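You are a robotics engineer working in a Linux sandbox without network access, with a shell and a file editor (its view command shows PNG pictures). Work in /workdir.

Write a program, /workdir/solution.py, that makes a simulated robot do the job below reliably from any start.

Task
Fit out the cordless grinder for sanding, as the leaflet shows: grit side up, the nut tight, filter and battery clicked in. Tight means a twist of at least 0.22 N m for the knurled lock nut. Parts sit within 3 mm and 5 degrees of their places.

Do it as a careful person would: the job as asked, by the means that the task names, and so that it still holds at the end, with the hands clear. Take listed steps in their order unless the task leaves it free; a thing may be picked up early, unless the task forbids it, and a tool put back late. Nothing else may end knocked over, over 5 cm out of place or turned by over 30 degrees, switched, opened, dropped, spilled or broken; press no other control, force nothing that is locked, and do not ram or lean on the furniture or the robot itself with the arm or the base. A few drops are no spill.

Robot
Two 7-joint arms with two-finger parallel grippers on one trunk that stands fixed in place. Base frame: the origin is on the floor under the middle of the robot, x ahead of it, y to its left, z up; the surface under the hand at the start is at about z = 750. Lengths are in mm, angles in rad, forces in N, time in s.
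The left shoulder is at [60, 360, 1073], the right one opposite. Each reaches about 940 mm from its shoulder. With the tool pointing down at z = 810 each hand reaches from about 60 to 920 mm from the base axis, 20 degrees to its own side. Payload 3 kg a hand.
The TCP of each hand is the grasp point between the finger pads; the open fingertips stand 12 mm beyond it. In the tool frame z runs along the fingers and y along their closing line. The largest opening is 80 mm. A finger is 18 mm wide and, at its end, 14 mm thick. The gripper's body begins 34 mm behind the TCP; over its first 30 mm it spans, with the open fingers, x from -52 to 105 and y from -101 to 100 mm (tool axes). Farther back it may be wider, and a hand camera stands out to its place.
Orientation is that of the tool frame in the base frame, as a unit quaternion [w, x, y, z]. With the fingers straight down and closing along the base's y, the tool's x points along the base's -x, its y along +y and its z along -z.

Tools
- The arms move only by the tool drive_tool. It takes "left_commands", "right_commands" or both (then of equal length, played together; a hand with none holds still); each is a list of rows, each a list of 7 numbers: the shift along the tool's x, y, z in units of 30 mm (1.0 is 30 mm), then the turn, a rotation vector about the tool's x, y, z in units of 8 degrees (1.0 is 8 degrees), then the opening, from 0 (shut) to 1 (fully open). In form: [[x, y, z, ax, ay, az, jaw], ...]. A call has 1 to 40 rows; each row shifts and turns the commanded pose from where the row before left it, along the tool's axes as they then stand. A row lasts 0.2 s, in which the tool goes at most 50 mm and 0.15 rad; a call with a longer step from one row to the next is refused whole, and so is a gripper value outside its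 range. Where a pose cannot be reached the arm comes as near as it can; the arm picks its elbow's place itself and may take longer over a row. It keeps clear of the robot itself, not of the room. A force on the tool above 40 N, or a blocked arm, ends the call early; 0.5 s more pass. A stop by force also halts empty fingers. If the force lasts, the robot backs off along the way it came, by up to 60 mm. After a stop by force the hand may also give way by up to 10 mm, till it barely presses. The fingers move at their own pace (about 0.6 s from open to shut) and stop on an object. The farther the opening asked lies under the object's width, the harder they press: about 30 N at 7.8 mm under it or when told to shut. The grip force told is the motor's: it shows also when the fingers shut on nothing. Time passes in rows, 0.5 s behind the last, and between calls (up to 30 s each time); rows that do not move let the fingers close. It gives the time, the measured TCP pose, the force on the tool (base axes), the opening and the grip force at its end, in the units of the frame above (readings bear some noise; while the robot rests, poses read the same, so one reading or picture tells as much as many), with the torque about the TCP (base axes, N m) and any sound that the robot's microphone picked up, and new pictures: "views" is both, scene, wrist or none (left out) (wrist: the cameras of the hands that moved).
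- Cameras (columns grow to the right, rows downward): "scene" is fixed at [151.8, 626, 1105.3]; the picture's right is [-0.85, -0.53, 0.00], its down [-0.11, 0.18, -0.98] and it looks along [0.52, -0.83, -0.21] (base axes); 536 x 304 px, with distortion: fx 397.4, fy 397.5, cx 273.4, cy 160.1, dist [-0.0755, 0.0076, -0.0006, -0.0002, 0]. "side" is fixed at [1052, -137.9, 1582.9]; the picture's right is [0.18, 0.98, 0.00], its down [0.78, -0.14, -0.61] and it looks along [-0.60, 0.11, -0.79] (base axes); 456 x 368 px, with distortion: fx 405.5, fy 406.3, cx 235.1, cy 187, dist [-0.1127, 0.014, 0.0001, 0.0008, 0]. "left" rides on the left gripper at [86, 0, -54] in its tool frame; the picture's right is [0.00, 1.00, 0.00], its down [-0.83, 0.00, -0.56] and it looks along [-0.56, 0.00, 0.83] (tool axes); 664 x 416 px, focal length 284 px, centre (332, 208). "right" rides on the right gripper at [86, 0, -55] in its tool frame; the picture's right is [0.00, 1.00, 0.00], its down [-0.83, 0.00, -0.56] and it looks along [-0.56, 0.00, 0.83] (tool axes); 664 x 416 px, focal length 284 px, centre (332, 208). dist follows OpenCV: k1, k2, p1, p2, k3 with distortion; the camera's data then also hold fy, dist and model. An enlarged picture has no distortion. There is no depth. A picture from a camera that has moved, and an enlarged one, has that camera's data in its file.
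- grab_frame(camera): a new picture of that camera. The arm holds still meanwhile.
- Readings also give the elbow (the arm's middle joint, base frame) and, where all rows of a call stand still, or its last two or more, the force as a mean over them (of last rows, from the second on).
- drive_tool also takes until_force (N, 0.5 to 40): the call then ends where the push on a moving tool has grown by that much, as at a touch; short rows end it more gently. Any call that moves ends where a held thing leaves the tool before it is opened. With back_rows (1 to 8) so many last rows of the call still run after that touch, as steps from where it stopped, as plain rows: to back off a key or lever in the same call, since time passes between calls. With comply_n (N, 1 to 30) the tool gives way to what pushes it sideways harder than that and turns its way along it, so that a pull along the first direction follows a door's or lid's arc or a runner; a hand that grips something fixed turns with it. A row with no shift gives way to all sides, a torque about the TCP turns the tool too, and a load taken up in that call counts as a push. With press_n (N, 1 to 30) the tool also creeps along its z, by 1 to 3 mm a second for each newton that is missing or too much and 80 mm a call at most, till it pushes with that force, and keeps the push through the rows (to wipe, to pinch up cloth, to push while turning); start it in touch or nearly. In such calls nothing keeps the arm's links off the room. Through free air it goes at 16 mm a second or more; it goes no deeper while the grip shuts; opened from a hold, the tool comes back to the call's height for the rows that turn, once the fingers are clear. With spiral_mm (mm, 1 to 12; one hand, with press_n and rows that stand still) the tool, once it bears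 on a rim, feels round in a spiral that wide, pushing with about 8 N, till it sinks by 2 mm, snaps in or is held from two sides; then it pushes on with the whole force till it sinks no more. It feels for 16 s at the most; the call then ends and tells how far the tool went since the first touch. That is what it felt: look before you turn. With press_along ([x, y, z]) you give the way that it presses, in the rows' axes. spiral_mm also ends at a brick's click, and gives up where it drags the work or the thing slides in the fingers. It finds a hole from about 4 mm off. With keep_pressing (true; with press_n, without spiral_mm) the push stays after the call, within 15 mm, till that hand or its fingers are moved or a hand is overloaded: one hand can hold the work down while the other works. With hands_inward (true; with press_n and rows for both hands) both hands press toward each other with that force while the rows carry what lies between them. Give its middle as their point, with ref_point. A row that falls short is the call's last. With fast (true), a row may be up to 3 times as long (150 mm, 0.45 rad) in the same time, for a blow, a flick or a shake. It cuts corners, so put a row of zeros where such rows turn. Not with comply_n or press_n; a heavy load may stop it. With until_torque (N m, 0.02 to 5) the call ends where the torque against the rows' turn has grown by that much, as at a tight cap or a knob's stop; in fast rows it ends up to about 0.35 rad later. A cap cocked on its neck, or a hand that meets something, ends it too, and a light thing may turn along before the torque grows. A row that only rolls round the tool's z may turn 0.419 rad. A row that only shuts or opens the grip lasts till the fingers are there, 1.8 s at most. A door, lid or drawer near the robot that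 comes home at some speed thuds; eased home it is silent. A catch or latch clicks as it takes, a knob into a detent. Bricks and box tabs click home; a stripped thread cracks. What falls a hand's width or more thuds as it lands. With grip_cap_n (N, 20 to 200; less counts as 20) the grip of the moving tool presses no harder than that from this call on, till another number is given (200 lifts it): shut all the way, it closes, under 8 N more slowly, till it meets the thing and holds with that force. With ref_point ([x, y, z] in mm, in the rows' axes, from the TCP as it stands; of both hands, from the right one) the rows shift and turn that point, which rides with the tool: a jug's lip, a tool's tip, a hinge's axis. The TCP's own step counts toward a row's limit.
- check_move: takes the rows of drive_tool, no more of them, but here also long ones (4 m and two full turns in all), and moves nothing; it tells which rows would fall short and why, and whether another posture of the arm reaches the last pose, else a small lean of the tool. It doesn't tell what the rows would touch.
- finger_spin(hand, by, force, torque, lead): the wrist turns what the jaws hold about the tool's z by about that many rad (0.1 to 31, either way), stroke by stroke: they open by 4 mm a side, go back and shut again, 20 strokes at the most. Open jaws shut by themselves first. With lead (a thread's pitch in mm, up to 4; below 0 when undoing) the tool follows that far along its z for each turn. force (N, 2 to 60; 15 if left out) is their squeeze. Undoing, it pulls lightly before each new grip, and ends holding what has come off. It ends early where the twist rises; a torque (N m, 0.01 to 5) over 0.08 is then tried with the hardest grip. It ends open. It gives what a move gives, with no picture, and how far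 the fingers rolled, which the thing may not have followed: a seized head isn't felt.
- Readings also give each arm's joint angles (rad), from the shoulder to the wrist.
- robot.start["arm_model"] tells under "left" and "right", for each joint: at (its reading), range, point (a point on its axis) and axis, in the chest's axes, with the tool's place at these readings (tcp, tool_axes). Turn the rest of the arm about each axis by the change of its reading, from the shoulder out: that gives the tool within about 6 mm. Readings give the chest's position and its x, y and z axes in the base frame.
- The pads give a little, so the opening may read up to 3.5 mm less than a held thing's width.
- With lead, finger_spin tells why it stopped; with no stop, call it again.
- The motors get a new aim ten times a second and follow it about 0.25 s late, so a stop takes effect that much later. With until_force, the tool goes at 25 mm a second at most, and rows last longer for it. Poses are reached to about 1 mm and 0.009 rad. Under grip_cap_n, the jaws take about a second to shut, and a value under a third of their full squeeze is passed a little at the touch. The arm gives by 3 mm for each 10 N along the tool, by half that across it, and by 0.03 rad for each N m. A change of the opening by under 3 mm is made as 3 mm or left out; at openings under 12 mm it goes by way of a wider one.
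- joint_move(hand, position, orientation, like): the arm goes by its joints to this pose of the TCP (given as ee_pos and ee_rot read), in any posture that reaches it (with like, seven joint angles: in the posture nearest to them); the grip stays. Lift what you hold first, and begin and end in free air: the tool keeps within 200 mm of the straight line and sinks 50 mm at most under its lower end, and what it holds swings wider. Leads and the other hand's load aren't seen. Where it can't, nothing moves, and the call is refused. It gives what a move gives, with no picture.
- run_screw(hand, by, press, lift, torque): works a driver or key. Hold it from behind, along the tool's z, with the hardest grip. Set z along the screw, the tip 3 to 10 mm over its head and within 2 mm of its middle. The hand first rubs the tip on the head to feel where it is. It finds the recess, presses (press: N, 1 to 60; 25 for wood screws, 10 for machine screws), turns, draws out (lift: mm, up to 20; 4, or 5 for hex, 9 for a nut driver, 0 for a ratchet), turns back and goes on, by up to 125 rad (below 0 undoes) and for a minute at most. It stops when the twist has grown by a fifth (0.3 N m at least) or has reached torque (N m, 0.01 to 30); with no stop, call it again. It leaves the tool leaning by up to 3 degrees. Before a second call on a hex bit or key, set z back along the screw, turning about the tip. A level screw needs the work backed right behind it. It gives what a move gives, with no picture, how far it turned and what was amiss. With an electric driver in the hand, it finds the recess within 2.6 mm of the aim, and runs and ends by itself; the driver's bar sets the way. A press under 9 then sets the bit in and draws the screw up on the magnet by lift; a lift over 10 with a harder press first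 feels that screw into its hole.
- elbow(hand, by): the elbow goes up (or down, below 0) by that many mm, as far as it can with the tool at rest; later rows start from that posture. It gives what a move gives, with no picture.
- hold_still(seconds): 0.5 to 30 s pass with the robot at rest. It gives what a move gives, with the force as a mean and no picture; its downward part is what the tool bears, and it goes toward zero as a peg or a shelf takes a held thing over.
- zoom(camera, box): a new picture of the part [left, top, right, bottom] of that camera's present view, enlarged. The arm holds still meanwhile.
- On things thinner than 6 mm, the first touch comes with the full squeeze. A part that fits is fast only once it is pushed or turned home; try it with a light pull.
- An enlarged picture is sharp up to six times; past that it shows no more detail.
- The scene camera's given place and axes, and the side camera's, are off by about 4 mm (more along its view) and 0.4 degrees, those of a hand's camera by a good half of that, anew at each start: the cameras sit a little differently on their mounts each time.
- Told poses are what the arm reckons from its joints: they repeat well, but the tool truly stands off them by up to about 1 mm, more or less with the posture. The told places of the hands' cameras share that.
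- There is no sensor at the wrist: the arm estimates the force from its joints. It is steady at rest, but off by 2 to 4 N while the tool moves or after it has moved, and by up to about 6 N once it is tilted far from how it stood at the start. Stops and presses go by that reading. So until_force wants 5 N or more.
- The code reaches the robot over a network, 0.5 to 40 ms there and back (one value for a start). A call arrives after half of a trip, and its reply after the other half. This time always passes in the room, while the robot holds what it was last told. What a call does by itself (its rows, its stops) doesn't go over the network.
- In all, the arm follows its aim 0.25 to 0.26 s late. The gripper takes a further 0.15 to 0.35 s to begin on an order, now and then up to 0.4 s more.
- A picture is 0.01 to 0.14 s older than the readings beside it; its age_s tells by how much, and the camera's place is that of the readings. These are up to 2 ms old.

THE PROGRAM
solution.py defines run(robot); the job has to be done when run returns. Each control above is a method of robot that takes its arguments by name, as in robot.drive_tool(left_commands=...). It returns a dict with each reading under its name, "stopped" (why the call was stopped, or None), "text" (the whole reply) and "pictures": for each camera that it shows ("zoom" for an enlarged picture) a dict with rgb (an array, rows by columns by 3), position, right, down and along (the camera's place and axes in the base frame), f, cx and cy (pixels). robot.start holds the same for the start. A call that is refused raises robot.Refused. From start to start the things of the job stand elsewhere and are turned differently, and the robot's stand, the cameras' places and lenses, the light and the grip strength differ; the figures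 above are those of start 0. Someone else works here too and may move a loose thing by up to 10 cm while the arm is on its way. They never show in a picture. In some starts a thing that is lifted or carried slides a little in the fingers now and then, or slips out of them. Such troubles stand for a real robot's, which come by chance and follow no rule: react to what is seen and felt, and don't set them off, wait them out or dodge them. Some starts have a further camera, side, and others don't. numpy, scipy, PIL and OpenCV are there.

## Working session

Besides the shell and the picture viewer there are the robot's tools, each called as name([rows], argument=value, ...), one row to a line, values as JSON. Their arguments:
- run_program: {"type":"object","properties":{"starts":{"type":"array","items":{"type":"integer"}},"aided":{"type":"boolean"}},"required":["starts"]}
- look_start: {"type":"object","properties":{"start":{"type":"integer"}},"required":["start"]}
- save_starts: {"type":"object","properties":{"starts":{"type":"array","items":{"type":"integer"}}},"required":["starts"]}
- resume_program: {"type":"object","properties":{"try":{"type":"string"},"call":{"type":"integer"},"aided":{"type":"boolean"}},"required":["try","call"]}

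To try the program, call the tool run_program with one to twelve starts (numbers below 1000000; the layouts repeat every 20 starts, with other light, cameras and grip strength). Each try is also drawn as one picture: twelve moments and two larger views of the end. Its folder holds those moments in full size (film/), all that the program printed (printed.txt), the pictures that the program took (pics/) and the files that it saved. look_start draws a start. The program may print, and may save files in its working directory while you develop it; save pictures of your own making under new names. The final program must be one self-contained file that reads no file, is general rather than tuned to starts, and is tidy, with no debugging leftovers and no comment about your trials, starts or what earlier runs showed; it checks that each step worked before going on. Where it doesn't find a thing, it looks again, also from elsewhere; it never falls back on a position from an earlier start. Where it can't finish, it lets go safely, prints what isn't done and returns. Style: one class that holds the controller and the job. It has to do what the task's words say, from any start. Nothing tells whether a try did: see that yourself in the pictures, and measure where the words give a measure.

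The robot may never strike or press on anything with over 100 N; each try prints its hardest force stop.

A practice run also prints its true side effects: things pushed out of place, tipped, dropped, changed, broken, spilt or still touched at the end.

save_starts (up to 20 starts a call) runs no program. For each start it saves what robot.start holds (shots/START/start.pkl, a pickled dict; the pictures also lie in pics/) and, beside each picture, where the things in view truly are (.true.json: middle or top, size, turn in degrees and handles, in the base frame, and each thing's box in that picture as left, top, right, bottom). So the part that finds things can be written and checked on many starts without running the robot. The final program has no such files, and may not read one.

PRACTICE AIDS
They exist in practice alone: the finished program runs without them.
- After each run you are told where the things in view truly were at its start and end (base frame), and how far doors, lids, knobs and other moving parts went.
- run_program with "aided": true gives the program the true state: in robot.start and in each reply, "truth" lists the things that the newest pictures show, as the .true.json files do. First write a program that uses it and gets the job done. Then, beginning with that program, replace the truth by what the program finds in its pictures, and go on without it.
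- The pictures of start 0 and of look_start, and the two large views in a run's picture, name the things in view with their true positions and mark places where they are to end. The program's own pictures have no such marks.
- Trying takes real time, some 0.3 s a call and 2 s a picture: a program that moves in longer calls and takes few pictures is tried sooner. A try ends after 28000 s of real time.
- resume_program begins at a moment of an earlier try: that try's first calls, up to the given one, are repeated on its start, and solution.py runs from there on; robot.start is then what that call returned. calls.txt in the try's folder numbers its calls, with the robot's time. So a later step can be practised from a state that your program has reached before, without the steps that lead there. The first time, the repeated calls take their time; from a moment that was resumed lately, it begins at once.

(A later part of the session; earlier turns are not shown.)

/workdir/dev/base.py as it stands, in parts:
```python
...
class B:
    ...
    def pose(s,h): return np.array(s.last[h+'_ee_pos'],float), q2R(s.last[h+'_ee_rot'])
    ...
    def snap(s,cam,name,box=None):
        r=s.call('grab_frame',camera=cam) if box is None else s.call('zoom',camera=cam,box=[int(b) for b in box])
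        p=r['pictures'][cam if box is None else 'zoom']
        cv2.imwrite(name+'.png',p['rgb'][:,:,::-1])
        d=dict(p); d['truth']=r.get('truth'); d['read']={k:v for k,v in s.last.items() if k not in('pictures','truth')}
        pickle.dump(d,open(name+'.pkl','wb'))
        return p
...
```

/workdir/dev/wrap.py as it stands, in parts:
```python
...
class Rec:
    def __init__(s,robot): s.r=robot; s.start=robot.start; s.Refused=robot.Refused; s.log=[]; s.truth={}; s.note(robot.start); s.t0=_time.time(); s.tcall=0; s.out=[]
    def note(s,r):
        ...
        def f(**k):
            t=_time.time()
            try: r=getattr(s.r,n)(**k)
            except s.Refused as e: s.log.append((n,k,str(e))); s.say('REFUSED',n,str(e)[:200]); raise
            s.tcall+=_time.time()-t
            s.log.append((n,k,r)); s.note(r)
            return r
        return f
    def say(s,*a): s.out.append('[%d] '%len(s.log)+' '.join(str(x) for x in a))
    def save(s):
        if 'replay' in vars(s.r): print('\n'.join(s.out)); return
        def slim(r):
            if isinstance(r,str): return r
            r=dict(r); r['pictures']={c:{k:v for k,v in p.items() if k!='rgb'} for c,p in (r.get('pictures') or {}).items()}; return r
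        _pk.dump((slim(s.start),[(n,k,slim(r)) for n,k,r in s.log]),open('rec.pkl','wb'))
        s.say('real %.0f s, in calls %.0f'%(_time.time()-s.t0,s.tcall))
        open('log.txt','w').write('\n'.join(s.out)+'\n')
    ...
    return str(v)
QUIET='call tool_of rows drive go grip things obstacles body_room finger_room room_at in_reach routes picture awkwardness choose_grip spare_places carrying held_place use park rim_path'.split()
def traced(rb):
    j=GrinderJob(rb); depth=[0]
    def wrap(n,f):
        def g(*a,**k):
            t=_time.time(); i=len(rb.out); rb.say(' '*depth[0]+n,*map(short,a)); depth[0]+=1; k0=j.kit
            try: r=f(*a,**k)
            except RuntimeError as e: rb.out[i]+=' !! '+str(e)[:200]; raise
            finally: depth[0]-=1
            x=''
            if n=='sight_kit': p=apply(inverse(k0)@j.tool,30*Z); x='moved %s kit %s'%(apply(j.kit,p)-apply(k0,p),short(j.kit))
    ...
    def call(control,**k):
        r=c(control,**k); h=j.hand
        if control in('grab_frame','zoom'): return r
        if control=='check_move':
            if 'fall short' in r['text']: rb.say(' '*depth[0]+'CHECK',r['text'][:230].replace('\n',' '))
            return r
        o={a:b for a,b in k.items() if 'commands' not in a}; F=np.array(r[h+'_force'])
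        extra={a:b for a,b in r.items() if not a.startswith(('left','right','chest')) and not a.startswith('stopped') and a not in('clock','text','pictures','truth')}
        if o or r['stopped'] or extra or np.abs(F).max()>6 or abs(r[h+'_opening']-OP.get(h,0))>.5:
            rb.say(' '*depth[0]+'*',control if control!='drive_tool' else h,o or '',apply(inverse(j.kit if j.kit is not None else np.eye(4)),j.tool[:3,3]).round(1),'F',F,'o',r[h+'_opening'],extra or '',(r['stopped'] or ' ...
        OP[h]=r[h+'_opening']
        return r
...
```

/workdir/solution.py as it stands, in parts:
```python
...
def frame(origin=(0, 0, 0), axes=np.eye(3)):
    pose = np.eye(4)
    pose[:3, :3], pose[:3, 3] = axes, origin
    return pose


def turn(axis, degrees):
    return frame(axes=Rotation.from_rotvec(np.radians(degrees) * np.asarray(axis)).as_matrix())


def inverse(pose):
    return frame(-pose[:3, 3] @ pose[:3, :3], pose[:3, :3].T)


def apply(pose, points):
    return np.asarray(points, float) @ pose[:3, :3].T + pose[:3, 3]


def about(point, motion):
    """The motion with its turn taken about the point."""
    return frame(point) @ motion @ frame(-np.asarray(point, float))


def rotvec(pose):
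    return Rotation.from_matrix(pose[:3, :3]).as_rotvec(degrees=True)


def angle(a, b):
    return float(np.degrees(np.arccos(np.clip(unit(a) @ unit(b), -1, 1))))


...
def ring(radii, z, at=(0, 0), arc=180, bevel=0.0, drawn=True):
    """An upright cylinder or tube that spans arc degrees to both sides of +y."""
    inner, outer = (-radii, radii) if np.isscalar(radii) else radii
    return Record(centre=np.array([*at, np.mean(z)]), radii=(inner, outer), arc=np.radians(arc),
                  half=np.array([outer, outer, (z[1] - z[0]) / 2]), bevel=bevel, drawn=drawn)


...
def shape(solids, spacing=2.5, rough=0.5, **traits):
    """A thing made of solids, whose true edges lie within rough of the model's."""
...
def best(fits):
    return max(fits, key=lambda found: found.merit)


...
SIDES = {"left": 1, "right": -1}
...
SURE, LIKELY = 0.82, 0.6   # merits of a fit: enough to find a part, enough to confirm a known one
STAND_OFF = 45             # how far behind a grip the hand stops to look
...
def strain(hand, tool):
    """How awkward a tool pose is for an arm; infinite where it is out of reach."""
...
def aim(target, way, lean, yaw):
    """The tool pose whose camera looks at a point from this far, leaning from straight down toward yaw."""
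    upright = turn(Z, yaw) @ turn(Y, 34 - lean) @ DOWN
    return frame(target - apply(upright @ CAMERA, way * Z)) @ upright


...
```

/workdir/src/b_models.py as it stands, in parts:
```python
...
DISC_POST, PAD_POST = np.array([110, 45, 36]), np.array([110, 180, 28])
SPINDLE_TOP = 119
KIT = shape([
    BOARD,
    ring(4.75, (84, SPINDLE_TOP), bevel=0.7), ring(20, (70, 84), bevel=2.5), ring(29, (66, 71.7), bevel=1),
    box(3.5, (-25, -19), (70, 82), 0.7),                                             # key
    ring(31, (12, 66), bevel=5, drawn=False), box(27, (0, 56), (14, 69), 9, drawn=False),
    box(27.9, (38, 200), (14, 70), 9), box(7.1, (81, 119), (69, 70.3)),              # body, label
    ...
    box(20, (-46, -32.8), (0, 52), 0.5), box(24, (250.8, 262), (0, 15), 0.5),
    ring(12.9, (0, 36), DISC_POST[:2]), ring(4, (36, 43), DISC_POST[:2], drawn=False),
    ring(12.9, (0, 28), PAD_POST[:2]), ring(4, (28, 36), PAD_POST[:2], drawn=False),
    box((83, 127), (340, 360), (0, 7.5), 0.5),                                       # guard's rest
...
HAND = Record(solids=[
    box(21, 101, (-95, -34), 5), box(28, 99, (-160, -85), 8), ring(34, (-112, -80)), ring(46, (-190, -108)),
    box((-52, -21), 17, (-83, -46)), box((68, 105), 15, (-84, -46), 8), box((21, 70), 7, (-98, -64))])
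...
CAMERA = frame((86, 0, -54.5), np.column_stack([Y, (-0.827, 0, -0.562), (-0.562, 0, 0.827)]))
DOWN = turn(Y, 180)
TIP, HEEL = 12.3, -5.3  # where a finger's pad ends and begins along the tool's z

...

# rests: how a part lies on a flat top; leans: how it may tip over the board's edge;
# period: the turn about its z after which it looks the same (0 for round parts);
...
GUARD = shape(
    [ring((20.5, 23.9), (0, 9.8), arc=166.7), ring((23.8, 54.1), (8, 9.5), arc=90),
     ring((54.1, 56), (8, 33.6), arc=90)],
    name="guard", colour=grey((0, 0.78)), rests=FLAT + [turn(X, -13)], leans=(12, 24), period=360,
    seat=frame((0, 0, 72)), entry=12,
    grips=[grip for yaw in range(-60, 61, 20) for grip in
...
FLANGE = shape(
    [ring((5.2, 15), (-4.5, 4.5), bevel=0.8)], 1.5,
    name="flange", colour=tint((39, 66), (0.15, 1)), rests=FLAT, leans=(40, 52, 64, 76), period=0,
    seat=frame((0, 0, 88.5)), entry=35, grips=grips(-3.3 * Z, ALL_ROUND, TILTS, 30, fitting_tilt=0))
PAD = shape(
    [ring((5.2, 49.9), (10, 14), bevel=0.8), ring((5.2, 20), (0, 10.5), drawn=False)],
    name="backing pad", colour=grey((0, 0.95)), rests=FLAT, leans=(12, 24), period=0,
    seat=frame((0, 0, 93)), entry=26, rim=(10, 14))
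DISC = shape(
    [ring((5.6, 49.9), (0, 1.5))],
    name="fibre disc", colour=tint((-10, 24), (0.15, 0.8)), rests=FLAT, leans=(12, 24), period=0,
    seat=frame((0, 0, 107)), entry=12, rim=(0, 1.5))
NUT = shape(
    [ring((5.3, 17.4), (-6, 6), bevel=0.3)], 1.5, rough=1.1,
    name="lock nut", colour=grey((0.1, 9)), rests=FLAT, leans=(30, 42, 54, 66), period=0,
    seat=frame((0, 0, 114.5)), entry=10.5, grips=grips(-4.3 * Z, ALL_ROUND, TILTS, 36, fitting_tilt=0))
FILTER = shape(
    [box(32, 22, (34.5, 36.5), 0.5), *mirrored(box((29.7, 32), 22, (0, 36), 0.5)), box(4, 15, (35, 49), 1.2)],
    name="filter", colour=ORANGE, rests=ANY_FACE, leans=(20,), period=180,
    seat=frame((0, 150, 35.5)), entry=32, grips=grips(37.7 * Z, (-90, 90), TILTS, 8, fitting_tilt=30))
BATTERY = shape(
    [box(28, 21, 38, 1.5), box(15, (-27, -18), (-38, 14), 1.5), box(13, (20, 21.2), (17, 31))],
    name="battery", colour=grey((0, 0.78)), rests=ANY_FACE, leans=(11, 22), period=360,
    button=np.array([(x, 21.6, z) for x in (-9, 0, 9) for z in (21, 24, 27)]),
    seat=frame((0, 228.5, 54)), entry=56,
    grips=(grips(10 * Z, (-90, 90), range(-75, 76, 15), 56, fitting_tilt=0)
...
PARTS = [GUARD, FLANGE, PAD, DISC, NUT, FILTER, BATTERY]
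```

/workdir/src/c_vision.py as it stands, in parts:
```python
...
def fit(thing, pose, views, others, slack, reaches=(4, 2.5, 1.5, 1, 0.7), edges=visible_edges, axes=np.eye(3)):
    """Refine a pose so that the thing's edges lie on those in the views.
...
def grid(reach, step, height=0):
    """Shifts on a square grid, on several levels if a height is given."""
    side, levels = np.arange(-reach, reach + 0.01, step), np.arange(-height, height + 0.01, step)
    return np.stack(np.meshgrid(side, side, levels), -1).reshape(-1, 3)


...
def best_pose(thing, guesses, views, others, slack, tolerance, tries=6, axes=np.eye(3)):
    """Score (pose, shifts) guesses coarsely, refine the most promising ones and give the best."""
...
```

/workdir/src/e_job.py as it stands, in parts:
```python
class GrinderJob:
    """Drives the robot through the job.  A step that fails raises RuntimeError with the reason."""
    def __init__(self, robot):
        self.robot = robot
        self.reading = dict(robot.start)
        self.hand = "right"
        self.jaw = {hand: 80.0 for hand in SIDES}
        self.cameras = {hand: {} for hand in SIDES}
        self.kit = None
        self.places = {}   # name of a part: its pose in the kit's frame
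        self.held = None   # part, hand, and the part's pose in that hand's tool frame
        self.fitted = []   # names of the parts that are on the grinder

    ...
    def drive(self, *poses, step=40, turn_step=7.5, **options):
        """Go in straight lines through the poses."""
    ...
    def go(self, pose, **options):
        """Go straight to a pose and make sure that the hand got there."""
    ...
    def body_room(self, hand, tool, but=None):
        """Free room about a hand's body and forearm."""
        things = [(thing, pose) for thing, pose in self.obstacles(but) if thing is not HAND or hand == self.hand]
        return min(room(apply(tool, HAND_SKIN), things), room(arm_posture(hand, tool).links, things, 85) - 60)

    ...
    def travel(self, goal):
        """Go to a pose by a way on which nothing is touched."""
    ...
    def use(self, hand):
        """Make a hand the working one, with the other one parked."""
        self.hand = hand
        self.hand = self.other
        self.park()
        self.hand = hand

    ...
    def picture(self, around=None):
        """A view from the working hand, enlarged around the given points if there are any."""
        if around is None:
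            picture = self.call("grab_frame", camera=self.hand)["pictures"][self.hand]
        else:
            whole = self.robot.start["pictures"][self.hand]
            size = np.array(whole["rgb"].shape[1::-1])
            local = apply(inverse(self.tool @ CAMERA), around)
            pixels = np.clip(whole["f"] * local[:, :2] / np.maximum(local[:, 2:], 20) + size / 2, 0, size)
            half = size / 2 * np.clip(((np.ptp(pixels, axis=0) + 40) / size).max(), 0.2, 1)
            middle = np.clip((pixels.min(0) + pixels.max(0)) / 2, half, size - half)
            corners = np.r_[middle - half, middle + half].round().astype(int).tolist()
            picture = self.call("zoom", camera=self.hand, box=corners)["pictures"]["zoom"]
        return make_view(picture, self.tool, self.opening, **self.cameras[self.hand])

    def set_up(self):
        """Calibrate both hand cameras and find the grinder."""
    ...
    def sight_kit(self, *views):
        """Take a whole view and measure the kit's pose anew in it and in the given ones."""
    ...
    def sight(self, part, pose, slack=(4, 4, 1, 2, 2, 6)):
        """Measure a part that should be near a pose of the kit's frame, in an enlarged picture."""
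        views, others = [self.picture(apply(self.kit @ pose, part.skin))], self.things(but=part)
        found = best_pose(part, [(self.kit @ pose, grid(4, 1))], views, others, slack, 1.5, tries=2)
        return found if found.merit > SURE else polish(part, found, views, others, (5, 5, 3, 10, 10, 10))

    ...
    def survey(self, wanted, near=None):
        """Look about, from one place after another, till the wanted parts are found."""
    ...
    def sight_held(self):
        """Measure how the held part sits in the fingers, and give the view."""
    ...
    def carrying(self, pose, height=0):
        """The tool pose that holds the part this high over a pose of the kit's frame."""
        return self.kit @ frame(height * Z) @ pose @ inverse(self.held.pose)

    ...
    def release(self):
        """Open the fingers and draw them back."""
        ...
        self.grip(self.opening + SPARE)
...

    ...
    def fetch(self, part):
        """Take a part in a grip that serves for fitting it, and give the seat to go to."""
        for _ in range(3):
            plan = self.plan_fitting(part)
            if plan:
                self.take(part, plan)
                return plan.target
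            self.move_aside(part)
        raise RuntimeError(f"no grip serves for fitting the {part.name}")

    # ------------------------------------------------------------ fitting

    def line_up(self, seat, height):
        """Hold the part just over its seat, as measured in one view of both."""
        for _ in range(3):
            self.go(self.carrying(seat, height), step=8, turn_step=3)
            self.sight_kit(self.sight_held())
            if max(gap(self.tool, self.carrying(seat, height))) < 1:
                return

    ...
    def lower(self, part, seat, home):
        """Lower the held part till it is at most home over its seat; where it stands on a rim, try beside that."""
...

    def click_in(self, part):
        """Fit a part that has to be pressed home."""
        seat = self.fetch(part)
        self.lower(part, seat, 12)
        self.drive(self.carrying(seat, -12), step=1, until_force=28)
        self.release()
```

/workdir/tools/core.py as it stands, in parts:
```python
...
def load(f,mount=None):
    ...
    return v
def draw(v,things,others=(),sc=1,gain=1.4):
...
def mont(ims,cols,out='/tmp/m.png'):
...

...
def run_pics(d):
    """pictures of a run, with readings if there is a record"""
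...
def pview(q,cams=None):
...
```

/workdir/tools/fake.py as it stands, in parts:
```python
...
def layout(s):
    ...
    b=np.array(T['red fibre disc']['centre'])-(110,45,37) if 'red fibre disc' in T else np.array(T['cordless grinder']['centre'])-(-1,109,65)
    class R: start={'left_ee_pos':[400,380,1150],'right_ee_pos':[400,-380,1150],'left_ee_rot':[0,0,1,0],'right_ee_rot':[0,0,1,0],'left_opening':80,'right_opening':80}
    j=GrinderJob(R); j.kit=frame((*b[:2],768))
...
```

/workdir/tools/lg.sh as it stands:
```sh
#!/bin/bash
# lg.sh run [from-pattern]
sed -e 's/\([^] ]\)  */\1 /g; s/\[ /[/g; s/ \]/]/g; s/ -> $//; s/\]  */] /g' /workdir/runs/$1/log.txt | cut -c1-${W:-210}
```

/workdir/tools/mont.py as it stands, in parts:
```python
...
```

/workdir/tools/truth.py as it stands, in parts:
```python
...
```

```bash
cd /workdir && python3 - <<'E'
import re
def sub(f,a,b,n=1):
    s=open(f).read(); assert a in s,(f,a); open(f,'w').write(s.replace(a,b,n))
sub('src/b_models.py','seat=frame((0, 0, 93)), entry=26, rim=(10, 14))','seat=frame((0, 0, 93)), entry=26, underside=10, thickness=4)')
sub('src/b_models.py','entry=12, rim=(0, 1.5))','entry=12, underside=0, thickness=1.5)')
sub('src/b_models.py','seat=frame((0, 150, 35.5)), entry=32','seat=frame((0, 150, 38.2)), entry=32')
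sub('src/b_models.py','seat=frame((0, 228.5, 54))','seat=frame((0, 229, 54))')
sub('src/b_models.py','''# rests: how a part''','''def rim_grip(part, lift, slope, play=0.0):
    """A grip on the -x rim of a flat round part, in the frame of its post's top.

    The lower finger has tipped the part by lift about the post's far edge, the fingers
    point down by slope, and the upper one stands off the part by play.
    """
    skew = np.radians(slope - lift)
    width = RIM_DEPTH * np.tan(skew) + (part.thickness + play) / np.cos(skew)
    rim = apply(about(POST_RADIUS * X, turn(Y, lift)), (-RIM_RADIUS, 0, part.underside))
    return Record(pose=frame(rim) @ turn(Y, slope) @ LEVEL @ frame((0, width / 2, RIM_DEPTH - TIP)), width=width)


# rests: how a part''')
sub('src/b_models.py','''DOWN = turn(Y, 180)
''','''DOWN, LEVEL = turn(Y, 180), frame(axes=np.column_stack([Y, Z, X]))
''')
sub('src/b_models.py','''SPINDLE_TOP = 119
''','''SPINDLE_TOP, POST_RADIUS, RIM_RADIUS = 119, 12.9, 49.9
RIM_DEPTH = 13  # how far the fingers reach over the rim of the pad and of the disc
''')
sub('src/b_models.py','ring(12.9, (0, 36)','ring(POST_RADIUS, (0, 36)'); sub('src/b_models.py','ring(12.9, (0, 28)','ring(POST_RADIUS, (0, 28)')
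sub('src/b_models.py','(5.2, 49.9)','(5.2, RIM_RADIUS)'); sub('src/b_models.py','(5.6, 49.9)','(5.6, RIM_RADIUS)')
sub('src/e_job.py','''            whole = self.robot.start["pictures"][self.hand]
            size = np.array(whole["rgb"].shape[1::-1])
''','''            size, f = self.lenses[self.hand]
''')
sub('src/e_job.py','whole["f"]','f')
sub('src/e_job.py','''        self.kit = None
''','''        self.lenses = {camera: (np.array(picture["rgb"].shape[1::-1]), picture["f"])
                       for camera, picture in robot.start["pictures"].items()}
        self.kit = None
''')
sub('src/e_job.py','''    # ------------------------------------------------------------ fitting
''','''    def rim_option(self, part, hand, side, flip):
        """The flattest way to tip a part up from one side of its post, as a row of grips, or None."""
        post = self.kit @ frame(self.places[part.name][:3, 3]) @ turn(Z, side)
        path = []
        for lift in range(0, 21, 5):
            for slope in range(40, 73, 4):
                grip = rim_grip(part, lift, slope, 3)
                tool = post @ grip.pose @ flip
                if strain(hand, tool) < np.inf and self.body_room(hand, tool) > 6:
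                    path.append(Record(pose=tool, width=grip.width))
                    break
            else:
                return None
        off = [post @ rim_grip(part, lift, slope).pose @ flip for lift in np.linspace(24, slope, 5)]
        return Record(hand=hand, path=path, off=off, grip=rim_grip(part, 0, 0).pose @ flip,
                      merit=-slope / 4 - strain(hand, tool))

    def plan_rim(self, part):
        """The easiest hand and sides from which to take a flat part by its rim and to bring it to its seat."""
        plans = []
        for hand, flip in itertools.product(SIDES, (np.eye(4), turn(Z, 180))):
            seats = []
            for side in range(25, 156, 10):
                seat = part.seat @ turn(Z, side)
                tool = self.kit @ frame(6 * Z) @ seat @ rim_grip(part, 0, 0).pose @ flip
                seats.append(Record(pose=seat, merit=min(self.body_room(hand, tool, part), 9) - strain(hand, tool)))
            for side in range(-125, 126, 10):
                plan = self.rim_option(part, hand, side, flip)
                if plan and best(seats).merit > -np.inf:
                    plan.target, plan.merit = best(seats).pose, plan.merit + best(seats).merit
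                    plans.append(plan)
        if not plans:
            raise RuntimeError(f"there is no room to grip the {part.name}")
        return best(plans)

    def take_by_rim(self, part, plan):
        """Tip a flat part up on its post with one finger, close on its rim and lift it off."""
        self.use(plan.hand)
        kit, place, first = self.kit, self.kit @ self.places[part.name], plan.path[0]
        self.jaw[self.hand] = 80
        self.travel(first.pose @ frame(-STAND_OFF * Z))
        self.sight_kit()
        found = self.sight(part, self.places[part.name])
        if found.merit < LIKELY:
            raise RuntimeError(f"the {part.name} is no longer where it was")
        shift = frame((found.pose - place)[:3, 3])
        self.grip(first.width + 6)
        self.go(shift @ first.pose @ frame(-25 * Z), step=10)
        self.go(shift @ first.pose, step=5, until_force=9)
        for grip in plan.path:
            self.jaw[self.hand] = grip.width
            self.drive(*3 * [shift @ grip.pose], step=3, turn_step=2)
        self.grip(0)
        self.drive(*(shift @ plan.off), step=2)
        self.go(frame(30 * Z) @ self.tool, step=5)
        del self.places[part.name]
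        self.held = Record(part=part, hand=self.hand, pose=inverse(plan.grip), width=self.opening)
        self.sight_held()

    # ------------------------------------------------------------ fitting
''')
sub('src/e_job.py','''    def click_in(self, part):''','''    def fit_guard(self, part):
        """The guard overhangs its ring: drawn back against the collar, it binds there and stays level."""
        self.lower(part, self.fetch(part), 2)
        self.drive(frame(3 * self.kit[:3, 1]) @ self.tool, step=0.5, until_force=7)
        self.release()

    def click_in(self, part):''')
# resume harness
sub('dev/wrap.py','s.tcall=0; s.out=[]','s.tcall=0; s.out=[]; s.states={}; s.job=None')
sub('dev/wrap.py',"'[%d] '%len(s.log)","'[%d] '%(len(s.log)+BASE)")
sub('dev/wrap.py',"        s.say('real","        if s.job: snap(s,s.job); _pk.dump(s.states,open('states.pkl','wb'))\n        s.say('real")
sub('dev/wrap.py',"    j=GrinderJob(rb); depth=[0]","""    j=GrinderJob(rb); depth=[0]; rb.job=j
    if STATE:
        d=_pk.loads(_z.decompress(bytes.fromhex(STATE))); vars(j).update(d); j.reading.update(rb.start); rb.start=dict(j.reading)
        if j.held: j.held.part=[p for p in PARTS if p.name==j.held.part][0]""")
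sub('dev/wrap.py',"        r=c(control,**k); h=j.hand","        snap(rb,j); r=c(control,**k); h=j.hand")
sub('dev/wrap.py',"def traced(rb):","""def snap(rb,j):
    d={k:v for k,v in vars(j).items() if k!='robot' and not callable(v)}
    d['reading']={k:v for k,v in j.reading.items() if k.startswith(('left','right'))}
    if j.held: d['held']=Record(**{**vars(j.held),'part':j.held.part.name})
    rb.states[len(rb.log)+BASE]=_z.compress(_pk.dumps(d))
def traced(rb):""")
sub('dev/wrap.py',"rim_path","rim_option")
E
cat > tools/build.sh <<'E'
#!/bin/bash
# build.sh [main [run call]]
cd /workdir
if [ -z "$1" ]; then cat src/*.py > solution.py; else cat src/*.py dev/wrap.py dev/$1.py > solution.py
if [ -z "$2" ]; then echo "STATE=None; BASE=0" >> solution.py; else python3 -c "
import pickle;print('STATE=%r; BASE=$3'%pickle.load(open('runs/$2/states.pkl','rb'))[$3].hex())" >> solution.py; fi; fi
python3 -c "import ast;ast.parse(open('/workdir/solution.py').read())" && wc -l solution.py
E
cat > dev/m_d.py <<'E'
def main(rb):
    j=traced(rb); j.set_up(); j.survey([BATTERY,GUARD,FLANGE,FILTER,NUT])
    for p,f in((GUARD,j.fit_guard),(FLANGE,j.slide_on)):
        f(p); j.fitted.append(p.name); j.sight_kit(); r=j.sight(p,j.places[p.name],(4,4,4,4,4,6)); j.places[p.name]=inverse(j.kit)@r.pose
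    plan=j.plan_rim(PAD); j.take_by_rim(PAD,plan); j.picture()
    j.travel(j.carrying(plan.target,45)); j.sight_kit(j.sight_held())
    j.hand=j.other
    j.travel(aim(apply(j.kit,110*Z),240,12,-SIDES[j.hand]*80)); j.grip(80); j.sight_kit(); j.picture(apply(j.kit@frame(30*Z)@PAD.seat,PAD.skin))
E
tools/build.sh m_d; cat > /tmp/a.py <<'E'
exec(open('/workdir/tools/fake.py').read())
for s in (0,2,3,13,15):
  j=layout(s); print('==',s,j.kit[:2,3])
  for part in (PAD,DISC):
    t=time.time(); p=j.plan_rim(part); u=p.path[0].pose[:3,2]
    print(p.hand,'side %.0f'%np.degrees(np.arctan2(u[1],u[0])),[(round(90-angle(g.pose[:3,2],-Z)),round(g.width)) for g in p.path],rotvec(p.target),p.grip[:3,1],'%.1f %.1fs'%(p.merit,time.time()-t))
    j.places[PAD.name]=PAD.seat
E
python3 /tmp/a.py
```

```text
1309 solution.pyTraceback (most recent call last):
  File "/tmp/a.py", line 3, in <module>
    j=layout(s); print('==',s,j.kit[:2,3])
  File "<string>", line 7, in layout
  File "/workdir/src/e_job.py", line 11, in __init__
    for camera, picture in robot.start["pictures"].items()}
                           ~~~~~~~~~~~^^^^^^^^^^^^
KeyError: 'pictures'
```

```bash
cd /workdir && sed -i "s/class R: start={/class R: start={'pictures':{},/" tools/fake.py && python3 /tmp/a.py
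```

```text
== 0 [ 605. -180.]
left side -65 [(52, 28), (48, 22), (44, 17), (44, 15), (40, 12)] [ 0.  0. 25.] [ 0. -0. -1.] -2.1 5.6s
right side -75 [(64, 37), (64, 30), (60, 22), (56, 17), (56, 15)] [ 0.  0. 85.] [0. 0. 1.] -6.0 4.7s
== 2 [605. -30.]
left side -65 [(52, 28), (48, 22), (44, 17), (44, 15), (40, 12)] [ 0.  0. 25.] [ 0. -0. -1.] -1.8 5.8s
left side -105 [(64, 37), (64, 30), (60, 22), (56, 17), (56, 15)] [ 0.  0. 25.] [ 0. -0. -1.] -5.7 4.4s
== 3 [655.  20.]
left side -65 [(52, 28), (48, 22), (44, 17), (44, 15), (40, 12)] [ 0.  0. 25.] [ 0. -0. -1.] -1.8 3.8s
left side -85 [(72, 55), (68, 35), (68, 29), (64, 22), (60, 17)] [ 0.  0. 25.] [ 0. -0. -1.] -6.6 3.8s
== 13 [605. -80.]
left side -65 [(52, 28), (48, 22), (44, 17), (44, 15), (40, 12)] [ 0.  0. 25.] [ 0. -0. -1.] -1.8 6.2s
left side -105 [(64, 37), (64, 30), (60, 22), (56, 17), (56, 15)] [ 0.  0. 25.] [ 0. -0. -1.] -5.7 4.5s
== 15 [ 655. -130.]
left side -75 [(52, 28), (48, 22), (44, 17), (44, 15), (40, 12)] [ 0.  0. 25.] [ 0. -0. -1.] -1.8 5.1s
left side -75 [(64, 37), (64, 30), (60, 22), (56, 17), (56, 15)] [ 0.  0. 25.] [0. 0. 1.] -6.0 3.5s
```

run_program(starts=[13], aided=true)

```text
start 13: the program ran to its end; ended at 142 s after 125 calls; force stops 0; side effects: sg pad is still touched; picture: runs/013_start13/film.png
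truly, at the start (base frame, mm): disc guard middle [710.0, 247.0, 785.0], turned -90.0 degrees; brass inner flange middle [438.0, -175.0, 754.0], turned 7.0 degrees; rubber backing pad middle [715.0, 100.0, 803.0], turned -90.0 degrees; red fibre disc middle [715.0, -35.0, 805.0], turned -90.0 degrees; knurled lock nut middle [620.0, -162.0, 774.0], turned -69.0 degrees; orange dust filter middle [710.0, -185.0, 792.0], turned -90.0 degrees; battery pack middle [565.0, 247.0, 806.0], turned -90.0 degrees; used sanding disc middle [535.0, 505.0, 851.0], turned -90.0 degrees; grinder pad middle [535.0, 505.0, 844.0], turned to 0.0 degrees (shut 0.0, open 360.0); cordless grinder middle [604.0, 29.0, 833.0], turned -90.0 degrees; angle grinder middle [656.0, 505.0, 786.0], turned 180.0 degrees; flat file middle [605.0, 425.0, 752.0], turned 3.0 degrees; grinder switch middle [633.0, 539.0, 780.0], slid to 0.0 (shut 0.0, open 11.0); cut-off glue bottle middle [575.0, 655.0, 885.0], turned -90.0 degrees; laminate chip middle [720.0, -300.0, 751.0], turned 50.0 degrees; grinder kit board middle [720.0, 15.0, 785.0], turned -90.0 degrees
truly, at the end (base frame, mm): disc guard middle [605.0, -62.0, 857.0], turned -90.0 degrees; brass inner flange middle [605.0, -80.0, 856.0], turned -6.0 degrees; rubber backing pad middle [594.0, -48.0, 923.0], turned 31.0 degrees; red fibre disc middle [715.0, -35.0, 805.0], turned -90.0 degrees; knurled lock nut middle [620.0, -162.0, 774.0], turned -69.0 degrees; orange dust filter middle [710.0, -185.0, 793.0], turned -90.0 degrees; battery pack middle [565.0, 247.0, 806.0], turned -90.0 degrees; cordless grinder middle [604.0, 30.0, 833.0], turned -90.0 degrees; grinder kit board middle [720.0, 15.0, 785.0], turned -90.0 degrees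; laminate chip middle [720.0, -300.0, 751.0], turned 50.0 degrees; grinder leaflet middle [866.0, 15.0, 901.0], turned -90.0 degrees
truly, parts that move: grinder pad turns from 0 (shut) to 360 (open) degrees: 0 at the start, 0 to 0 on the way, 0 at the end; grinder switch slides from 0 (shut) to 11 (open) mm: 0 at the start, 0 to 0 on the way, 0 at the end
```

```bash
cd /workdir && W=190 tools/lg.sh 013_start13 | sed -n '/fit_guard/,$p' | grep -v "sight_kit\|travel" | tail -62
```

```text
[32] fit_guard guard -> (46s)
[32] fetch guard -> <[0. 0. 72.] [0. 0. 0.]> (16s)
[32] plan_fitting guard -> {hand=left grip={pose=<[-0. 55. 26.3] [0. 180. 0.]> width=4 cost=0.00 fits=True} target=<[0. 0. 72.] [0. 0. 0.]>}
[32] take guard {hand=left grip={pose=<[-0. 55. 26.3] [0. 180. 0.]> width=4 cost=0.00 fits=True} target=<[0. 0. 72.] [0. 0. 0.]>} -> (16s)
[37] sight guard <[104.8 310.7 -0.1] [-0.2 -0. -0.]> -> <[104.6 309.8 0.3] [-0.1 -0.2 0.1]> m0.94 n429
[39] * left [103.5 366.8 70.5] F [-1.9 -0.9 -0.4] o 18.1 
[40] * left {'until_force': 9} [105. 365.2 26.6] F [-0.2 0. 0.4] o 18.1 
[41] * left [104.9 365.2 26.6] F [-0.4 0.2 0.8] o 4.2 
[42] sight_held -> in hand <[0.2 -55.8 26.1] [0.5 179.7 -0.7]> at <[104.1 309.6 25.1] [0.3 -0.2 0.1]> m0.96
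[43] lower guard <[0. 0. 72.] [0. 0. 0.]> 2 -> (23s)
[48] sight_held -> in hand <[0.1 -55.3 26.] [0.5 179.8 -1.]> at <[0.1 -0.5 102.5] [-0.1 0.1 0.1]> m0.95
[50] line_up <[0. 0. 72.] [0. 0. 0.]> 16
[51] sight_held -> in hand <[0.3 -55.4 25.9] [0.3 179.9 -1.]> at <[-0.5 0.2 88.7] [0.1 -0.3 -0.5]> m0.95
[55] * left {'until_force': 7} [0.4 56.1 97.6] F [1.8 -0.8 2.1] o 4.2 
[55] sight_held -> in hand <[0.2 -55.6 25.7] [0.4 179.8 -0.7]> at <[-0.2 0.4 72.2] [0.1 0.2 0.1]> m0.95
[56] height_over <[0. 0. 72.] [0. 0. 0.]> -> 0.24
[57] * left {'until_force': 7} [0.2 56.6 97.5] F [2.7 -1.2 1.3] o 4.2 stopped in row 6 (left hand): TOUCH
[57] release
[58] * left [-0. 56.5 96.6] F [1.8 0. 1.1] o 18.2 
[60] sight guard <[-0.3 0.9 72.3] [-0. 0.2 0.2]> [4,4,4,4] -> <[-0.1 0.3 72.] [-0.2 0.4 0.3]> m0.92 n337
[61] slide_on flange -> (39s)
[61] fetch flange -> <[0. 0. 88.5] [0. 0. -15.]> (15s)
[61] plan_fitting flange -> {hand=left grip={pose=<[-0. -0. 9.] [-23.5 178.5 0.]> width=30 cost=0.00 fits=True} target=<[0. 0. 88.5] [0. 0. -15.]>}
[61] take flange {hand=left grip={pose=<[-0. -0. 9.] [-23.5 178.5 0.]> width=30 cost=0.00 fits=True} target=<[0. 0. 88.5] [0. 0. -15.]>} -> (14s)
[63] * left [0. 55.7 172.1] F [0. 0.2 -0.8] o 80.0 
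[67] sight flange <[-168.1 -95.4 -14.2] [-0.9 9.3 -6.5]> -> <[-167.4 -95.7 -13.2] [-0.4 3.5 -2.8]> m0.94 n131
[71] sight flange <[-167.4 -95.7 -13.2] [-0.4 3.5 -2.8]> -> <[-166.7 -95.4 -13.3] [-0.1 1.7 -2.7]> m0.98 n130
[73] * left [-164.2 -94.5 39.9] F [0.4 0.2 -0.2] o 44.1 
[74] * left {'until_force': 9} [-166.1 -95.4 -4.4] F [0.2 0.1 1.] o 44.1 
[75] * left [-166. -95.4 -4.4] F [0.3 0. 1.] o 29.1 
[76] sight_held -> in hand <[0.9 -0.3 9.] [-23.6 177.6 -0.2]> at <[-167.3 -95.5 11.2] [0.1 0.9 -2.7]> m0.96
[77] lower flange <[0. 0. 88.5] [0. 0. -15.]> 2 -> (21s)
[82] sight_held -> in hand <[1.1 0.3 9.1] [-23.6 177.8 0.]> at <[-1.2 0.1 141.] [-0.1 0.2 -15.5]> m0.96
[84] line_up <[0. 0. 88.5] [0. 0. -15.]> 39
[85] sight_held -> in hand <[1.1 0.2 9.1] [-23.7 177.9 0.]> at <[0.5 -0.1 128.2] [0.3 -0. -14.8]> m0.98
[89] * left {'until_force': 7} [0.6 -0.4 98.5] F [-0.3 1.4 3.7] o 29.1 
[89] sight_held -> in hand <[1.1 0.2 9.] [-23.7 178.4 -0.]> at <[-0.6 -0.2 89.4] [-0.1 0.3 -15.4]> m0.95
[90] height_over <[0. 0. 88.5] [0. 0. -15.]> -> 0.94
[90] release
[91] * left [0.5 -0.3 96.5] F [-0.4 0.2 -0.1] o 43.1 
[93] sight flange <[-0.6 -0.2 89.4] [-0.1 0.3 -15.4]> [4,4,4,4] -> <[2.2 -0.4 86.5] [0.2 -0.3 -15.5]> m0.96 n71
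[94] plan_rim backing pad -> {hand=left path=[{pose=<[698.3 135.2 814.5] [-35.3 159. -54.9]> width=28.01},{pose=<[697.5 136.8 818.6] [-34.7 156.3 -60.1]> width=21.69},{pose=<[697.3 137.2 822
[94] take_by_rim backing pad {hand=left path=[{pose=<[698.3 135.2 814.5] [-35.3 159. -54.9]> width=28.01},{pose=<[697.5 136.8 818.6] [-34.7 156.3 -60.1]> width=21.69},{pose=<[697.3 137.2 822
[96] * left [40.6 119.7 141.3] F [0.2 -0.2 -0.1] o 80.0 
[99] sight backing pad <[109.9 179.9 28.3] [0. 0. 0.]> -> <[110.3 179.8 27.6] [0.1 0. 0.5]> m0.94 n192
[101] * left [81.8 241.3 81.6] F [-0.2 0.4 0.8] o 34.0 
[103] * left {'until_force': 9} [93.8 214.6 45.2] F [0. 0.6 0.7] o 34.0 
[104] * left [93.6 214.8 46.4] F [0. 0.5 0.5] o 28.1 
[105] * left [93.2 216.8 49.6] F [-1.4 0.2 -0.2] o 22.0 
[106] * left [92.9 216.8 54.] F [-0.9 0.3 -0.8] o 17.3 
[107] * left [93.9 215.2 58.1] F [-1.1 0.2 -0.6] o 14.2 
[108] * left [94. 214.9 62.3] F [-0.9 0.4 -0.6] o 11.2 
[109] * left [94.3 214.3 63.3] F [0.1 -1.5 1.5] o 7.2 
[111] sight_held -> in hand <[27.4 12. 29.9] [80.7 -47.1 46.5]> at <[80.5 178.8 77.5] [12.9 43.2 -90.2]> m0.66
[118] sight_held -> in hand <[23.4 11.8 29.5] [85.4 -34. 32.1]> at <[-2.6 1.7 138.7] [-0.1 -0.9 7.]> m0.63
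[125] real 219 s, in calls 180
```

```bash
cd /workdir && ls runs/013_start13/pics | grep png | tail -8; python3 tools/mont.py /tmp/m.png 2 0.85 1 $(ls runs/013_start13/pics/*.png | tail -6); python3 - <<'E'
import pickle
st,log=pickle.load(open('/workdir/runs/013_start13/rec.pkl','rb'))
for i,(n,k,r) in enumerate(log):
    if i>107 and n=='drive_tool': print(i+1,r.get('left_opening'),r.get('left_force'),r.get('left_joint angles'))
print([t for t in log[-2][2]['truth'] if 'backing' in t['name']])
E
```

```text
116_left.png
117_zoom.png
132_zoom.png
133_left.png
140_zoom.png
141_left.png
146_right.png
147_zoom.png
109 7.2 [0.1, -1.5, 1.5] [-0.513, 0.925, 0.904, 1.941, 0.899, 0.129, -0.457]
110 6.7 [-0.7, 0.4, -2.2] [-0.471, 0.887, 0.883, 1.929, 0.897, 0.14, -0.398]
111 6.7 [-0.8, -0.4, -2.3] [-0.476, 0.806, 0.885, 1.953, 0.899, 0.175, -0.346]
115 6.7 [-1.0, 0.0, -1.4] [-0.496, 0.609, 0.888, 1.993, 0.894, 0.286, -0.208]
116 6.7 [-0.7, 0.2, -2.2] [1.798, 1.456, -1.482, 2.187, -0.569, -0.433, 0.215]
117 6.7 [1.8, -0.1, -1.6] [1.41, 1.107, -0.586, 1.227, -0.862, 1.677, -2.564]
118 6.7 [2.2, -0.5, -1.9] [1.395, 1.161, -0.569, 1.199, -0.857, 1.67, -2.532]
122 6.5 [1.0, -0.7, -1.6] [1.393, 1.161, -0.569, 1.199, -0.857, 1.67, -2.532]
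123 6.5 [1.1, -0.6, -2.6] [1.393, 1.161, -0.569, 1.197, -0.857, 1.672, -2.532]
[{'name': 'rubber backing pad', 'centre': [594.0, -48.0, 923.0], 'size': [100.0, 100.0, 14.0], 'yaw': 31.0, 'tilt': 13, 'foot_top_z': [902.0, 945.0]}]
```

View /tmp/m.png

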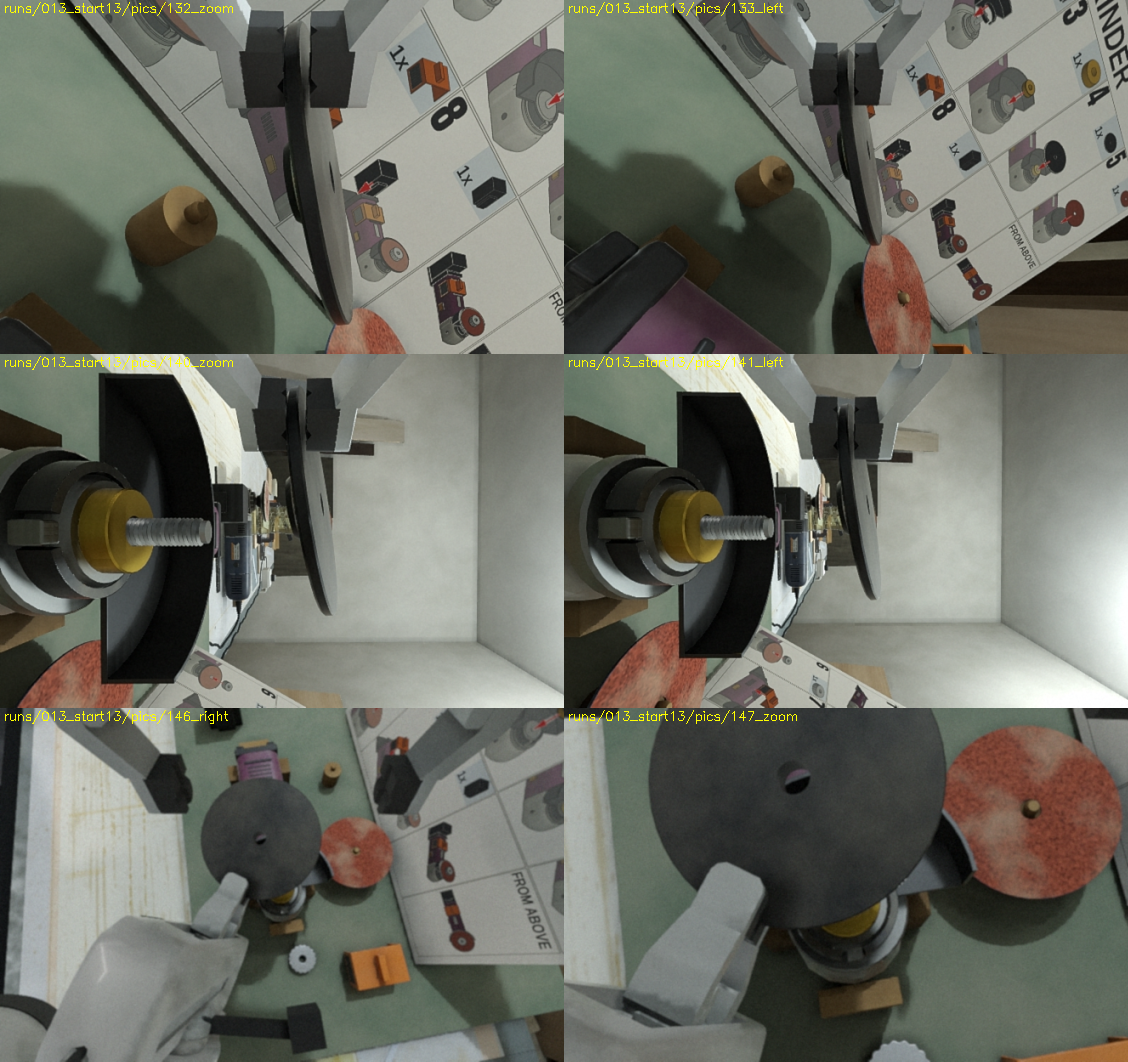

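```bash
cd /workdir && W=300 tools/lg.sh 013_start13 | grep -n "CHECK\|REFUS"; ls runs/013_start13/film; python3 tools/mont.py /tmp/m.png 2 0.7 0 $(ls runs/013_start13/film/*.png | tail -4); python3 - <<'E'
import pickle
st,log=pickle.load(open('/workdir/runs/013_start13/rec.pkl','rb'))
for i,(n,k,r) in enumerate(log):
    if i>92 and n=='drive_tool' and 'left_commands' in k: print(i+1,len(k['left_commands']),r['clock'],r.get('left_ee_pos'),r.get('left_elbow'),r.get('left_joint angles'))
E
```

```text
00_0s.png
01_12s.png
02_25s.png
03_36s.png
04_48s.png
05_59s.png
06_77s.png
07_89s.png
08_102s.png
09_115s.png
10_130s.png
11_142s.png
96 4 103.8 [645.1, 40.2, 909.4] [265.9, 291.0, 1317.0] [0.227, 0.476, 0.264, 1.946, 0.255, 0.504, 0.452]
97 4 105.1 [687.0, 159.5, 909.7] [277.0, 371.9, 1316.9] [-0.26, 0.501, 0.571, 2.035, 0.794, 0.36, -0.073]
98 2 106.0 [686.4, 161.3, 850.2] [309.2, 385.2, 1283.2] [-0.288, 0.654, 0.613, 2.011, 0.789, 0.25, -0.154]
101 3 108.2 [686.3, 161.2, 850.0] [308.9, 384.1, 1283.0] [-0.286, 0.653, 0.611, 2.012, 0.789, 0.25, -0.152]
102 3 109.3 [692.7, 148.7, 833.8] [322.1, 382.0, 1267.0] [-0.264, 0.716, 0.607, 1.965, 0.78, 0.236, -0.161]
103 6 111.0 [698.4, 134.5, 813.6] [335.1, 374.1, 1249.0] [-0.222, 0.782, 0.595, 1.918, 0.773, 0.19, -0.157]
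104 3 112.1 [698.2, 134.7, 814.8] [334.0, 373.9, 1250.1] [-0.222, 0.778, 0.595, 1.92, 0.773, 0.192, -0.155]
105 5 113.7 [697.8, 136.7, 818.0] [337.0, 398.1, 1242.8] [-0.326, 0.82, 0.703, 1.929, 0.826, 0.171, -0.262]
106 4 115.0 [697.5, 136.7, 822.4] [338.1, 419.9, 1233.0] [-0.422, 0.869, 0.806, 1.936, 0.867, 0.143, -0.361]
107 4 116.3 [698.5, 135.1, 826.5] [337.0, 420.1, 1234.9] [-0.424, 0.864, 0.81, 1.936, 0.867, 0.148, -0.363]
108 4 117.6 [698.6, 134.8, 830.7] [337.9, 441.0, 1223.2] [-0.506, 0.922, 0.897, 1.941, 0.897, 0.129, -0.45]
109 3 119.1 [698.9, 134.2, 831.7] [338.9, 441.9, 1221.9] [-0.513, 0.925, 0.904, 1.941, 0.899, 0.129, -0.457]
110 9 121.4 [703.5, 124.1, 844.9] [337.2, 429.0, 1231.9] [-0.471, 0.887, 0.883, 1.929, 0.897, 0.14, -0.398]
111 6 123.1 [703.5, 124.0, 874.2] [324.0, 425.0, 1254.1] [-0.476, 0.806, 0.885, 1.953, 0.899, 0.175, -0.346]
115 3 125.4 [702.3, 124.5, 948.0] [287.0, 410.0, 1301.9] [-0.496, 0.609, 0.888, 1.993, 0.894, 0.286, -0.208]
116 22 130.3 [635.0, 17.6, 948.9] [68.9, 34.9, 1102.0] [1.798, 1.456, -1.482, 2.187, -0.569, -0.433, 0.215]
117 22 135.2 [565.3, -89.4, 947.9] [155.0, 57.8, 1152.9] [1.41, 1.107, -0.586, 1.227, -0.862, 1.677, -2.564]
118 2 136.2 [566.0, -89.2, 918.5] [159.9, 55.0, 1134.9] [1.395, 1.161, -0.569, 1.199, -0.857, 1.67, -2.532]
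```

View /tmp/m.png

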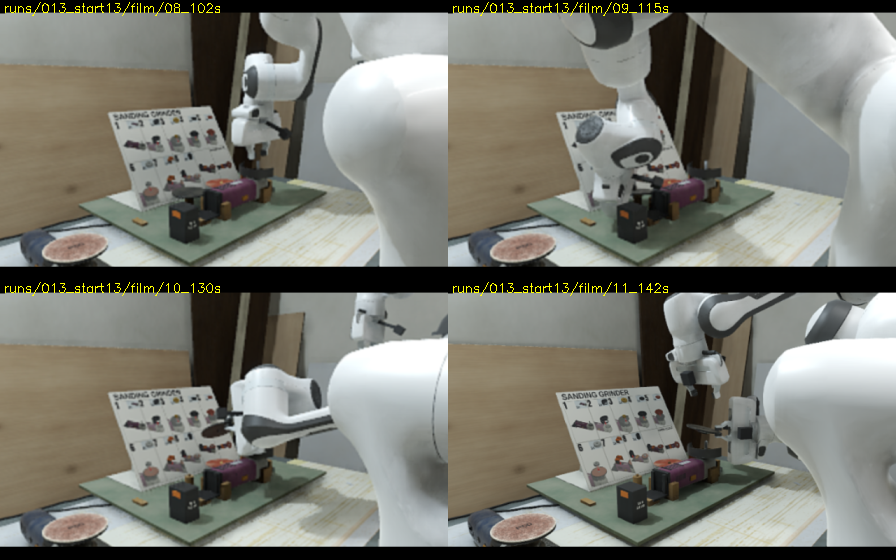

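```bash
cd /workdir && cat >> tools/core.py <<'E'
import zlib
def state(d,c):
    return Record(**pickle.loads(zlib.decompress(pickle.load(open(d+'/states.pkl','rb'))[c])))
def sh(v): return '<%s %s>'%(v[:3,3].round(2),rotvec(v).round(1))
def gv(d,name):
    q=[q for q in run_pics(d) if name in q.file][0]; S=pickle.load(open(d+'/states.pkl','rb')); s=state(d,q.call+min(S))
    return pview(q,s.cameras),s
E
cat > /tmp/a.py <<'E'
exec(open('/workdir/tools/core.py').read())
d='runs/013_start13'
ims=[]
for n in('132_','140_'):
    v,s=gv(d,n); flip=turn(Z,180)
    G=[(v.tool@inverse(rim_grip(PAD,0,k).pose@flip),grid(6,1.5)@v.tool[:3,[0,2,1]].T) for k in range(0,37,3)]
    f=best_pose(PAD,G,[v],[],(2,1,2,3,3,1),1.5,axes=v.tool[:3,:3]); p=inverse(v.tool)@f.pose
    print(n,f.merit,f.support,f.count,apply(p,12*Z),p[:3,2]); ims.append(draw(v,[(PAD,f.pose)]))
own=v; k=fit(KIT,s.kit,[gv(d,'141_')[0]],[(GUARD,s.kit@GUARD.seat),(FLANGE,s.kit@FLANGE.seat)],(2,2,1.5,.2,.2,.4)); print('kit own',sh(k.pose),k.support,k.count,apply(k.pose,119*Z))
ims[-1]=draw(v,[(PAD,f.pose),(KIT,k.pose),(GUARD,k.pose@GUARD.seat),(FLANGE,k.pose@FLANGE.seat)])
print('own',apply(inverse(k.pose)@f.pose,12*Z),f.pose[:3,2])
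v,s=gv(d,'146_'); print('kit helper',sh(state(d,124).kit))
g=best_pose(PAD,[(f.pose,grid(20,2))],[v],[(HAND,own.tool)],(5,5,5,3,3,3),2); print(g.merit,apply(inverse(state(d,124).kit)@g.pose,12*Z),g.pose[:3,2])
ims.append(draw(v,[(PAD,g.pose)]))
v,s=gv(d,'147_'); g=best_pose(PAD,[(f.pose,grid(20,2))],[v],[(HAND,own.tool)],(5,5,5,3,3,3),2); print(g.merit,apply(inverse(state(d,124).kit)@g.pose,12*Z),g.pose[:3,2])
ims.append(draw(v,[(PAD,g.pose)]))
mont(ims,2)
E
python3 /tmp/a.py
```

```text
132_ 0.9274262667242154 0.9274262667242154 124 [ -0.92 -10.48  50.06] [-0.01 -0.97 -0.24]
140_ 0.9537010115723996 0.9537010115723996 124 [ -1.17 -10.31  50.25] [-0.   -0.97 -0.23]
kit own <[605.46 -80.34 768.16] [-0.   0.1  0.2]> 0.7735829073633973 267 [605.63 -80.26 887.16]
own [-11.58  32.76 160.87] [-0.14 -0.19  0.97]
kit helper <[605.54 -79.71 767.72] [-0.  -0.1 -0. ]>
0.9042240618448859 [-11.58  30.37 160.54] [-0.13 -0.17  0.98]
0.8786797598298182 [-11.55  30.27 160.56] [-0.13 -0.18  0.98]
```

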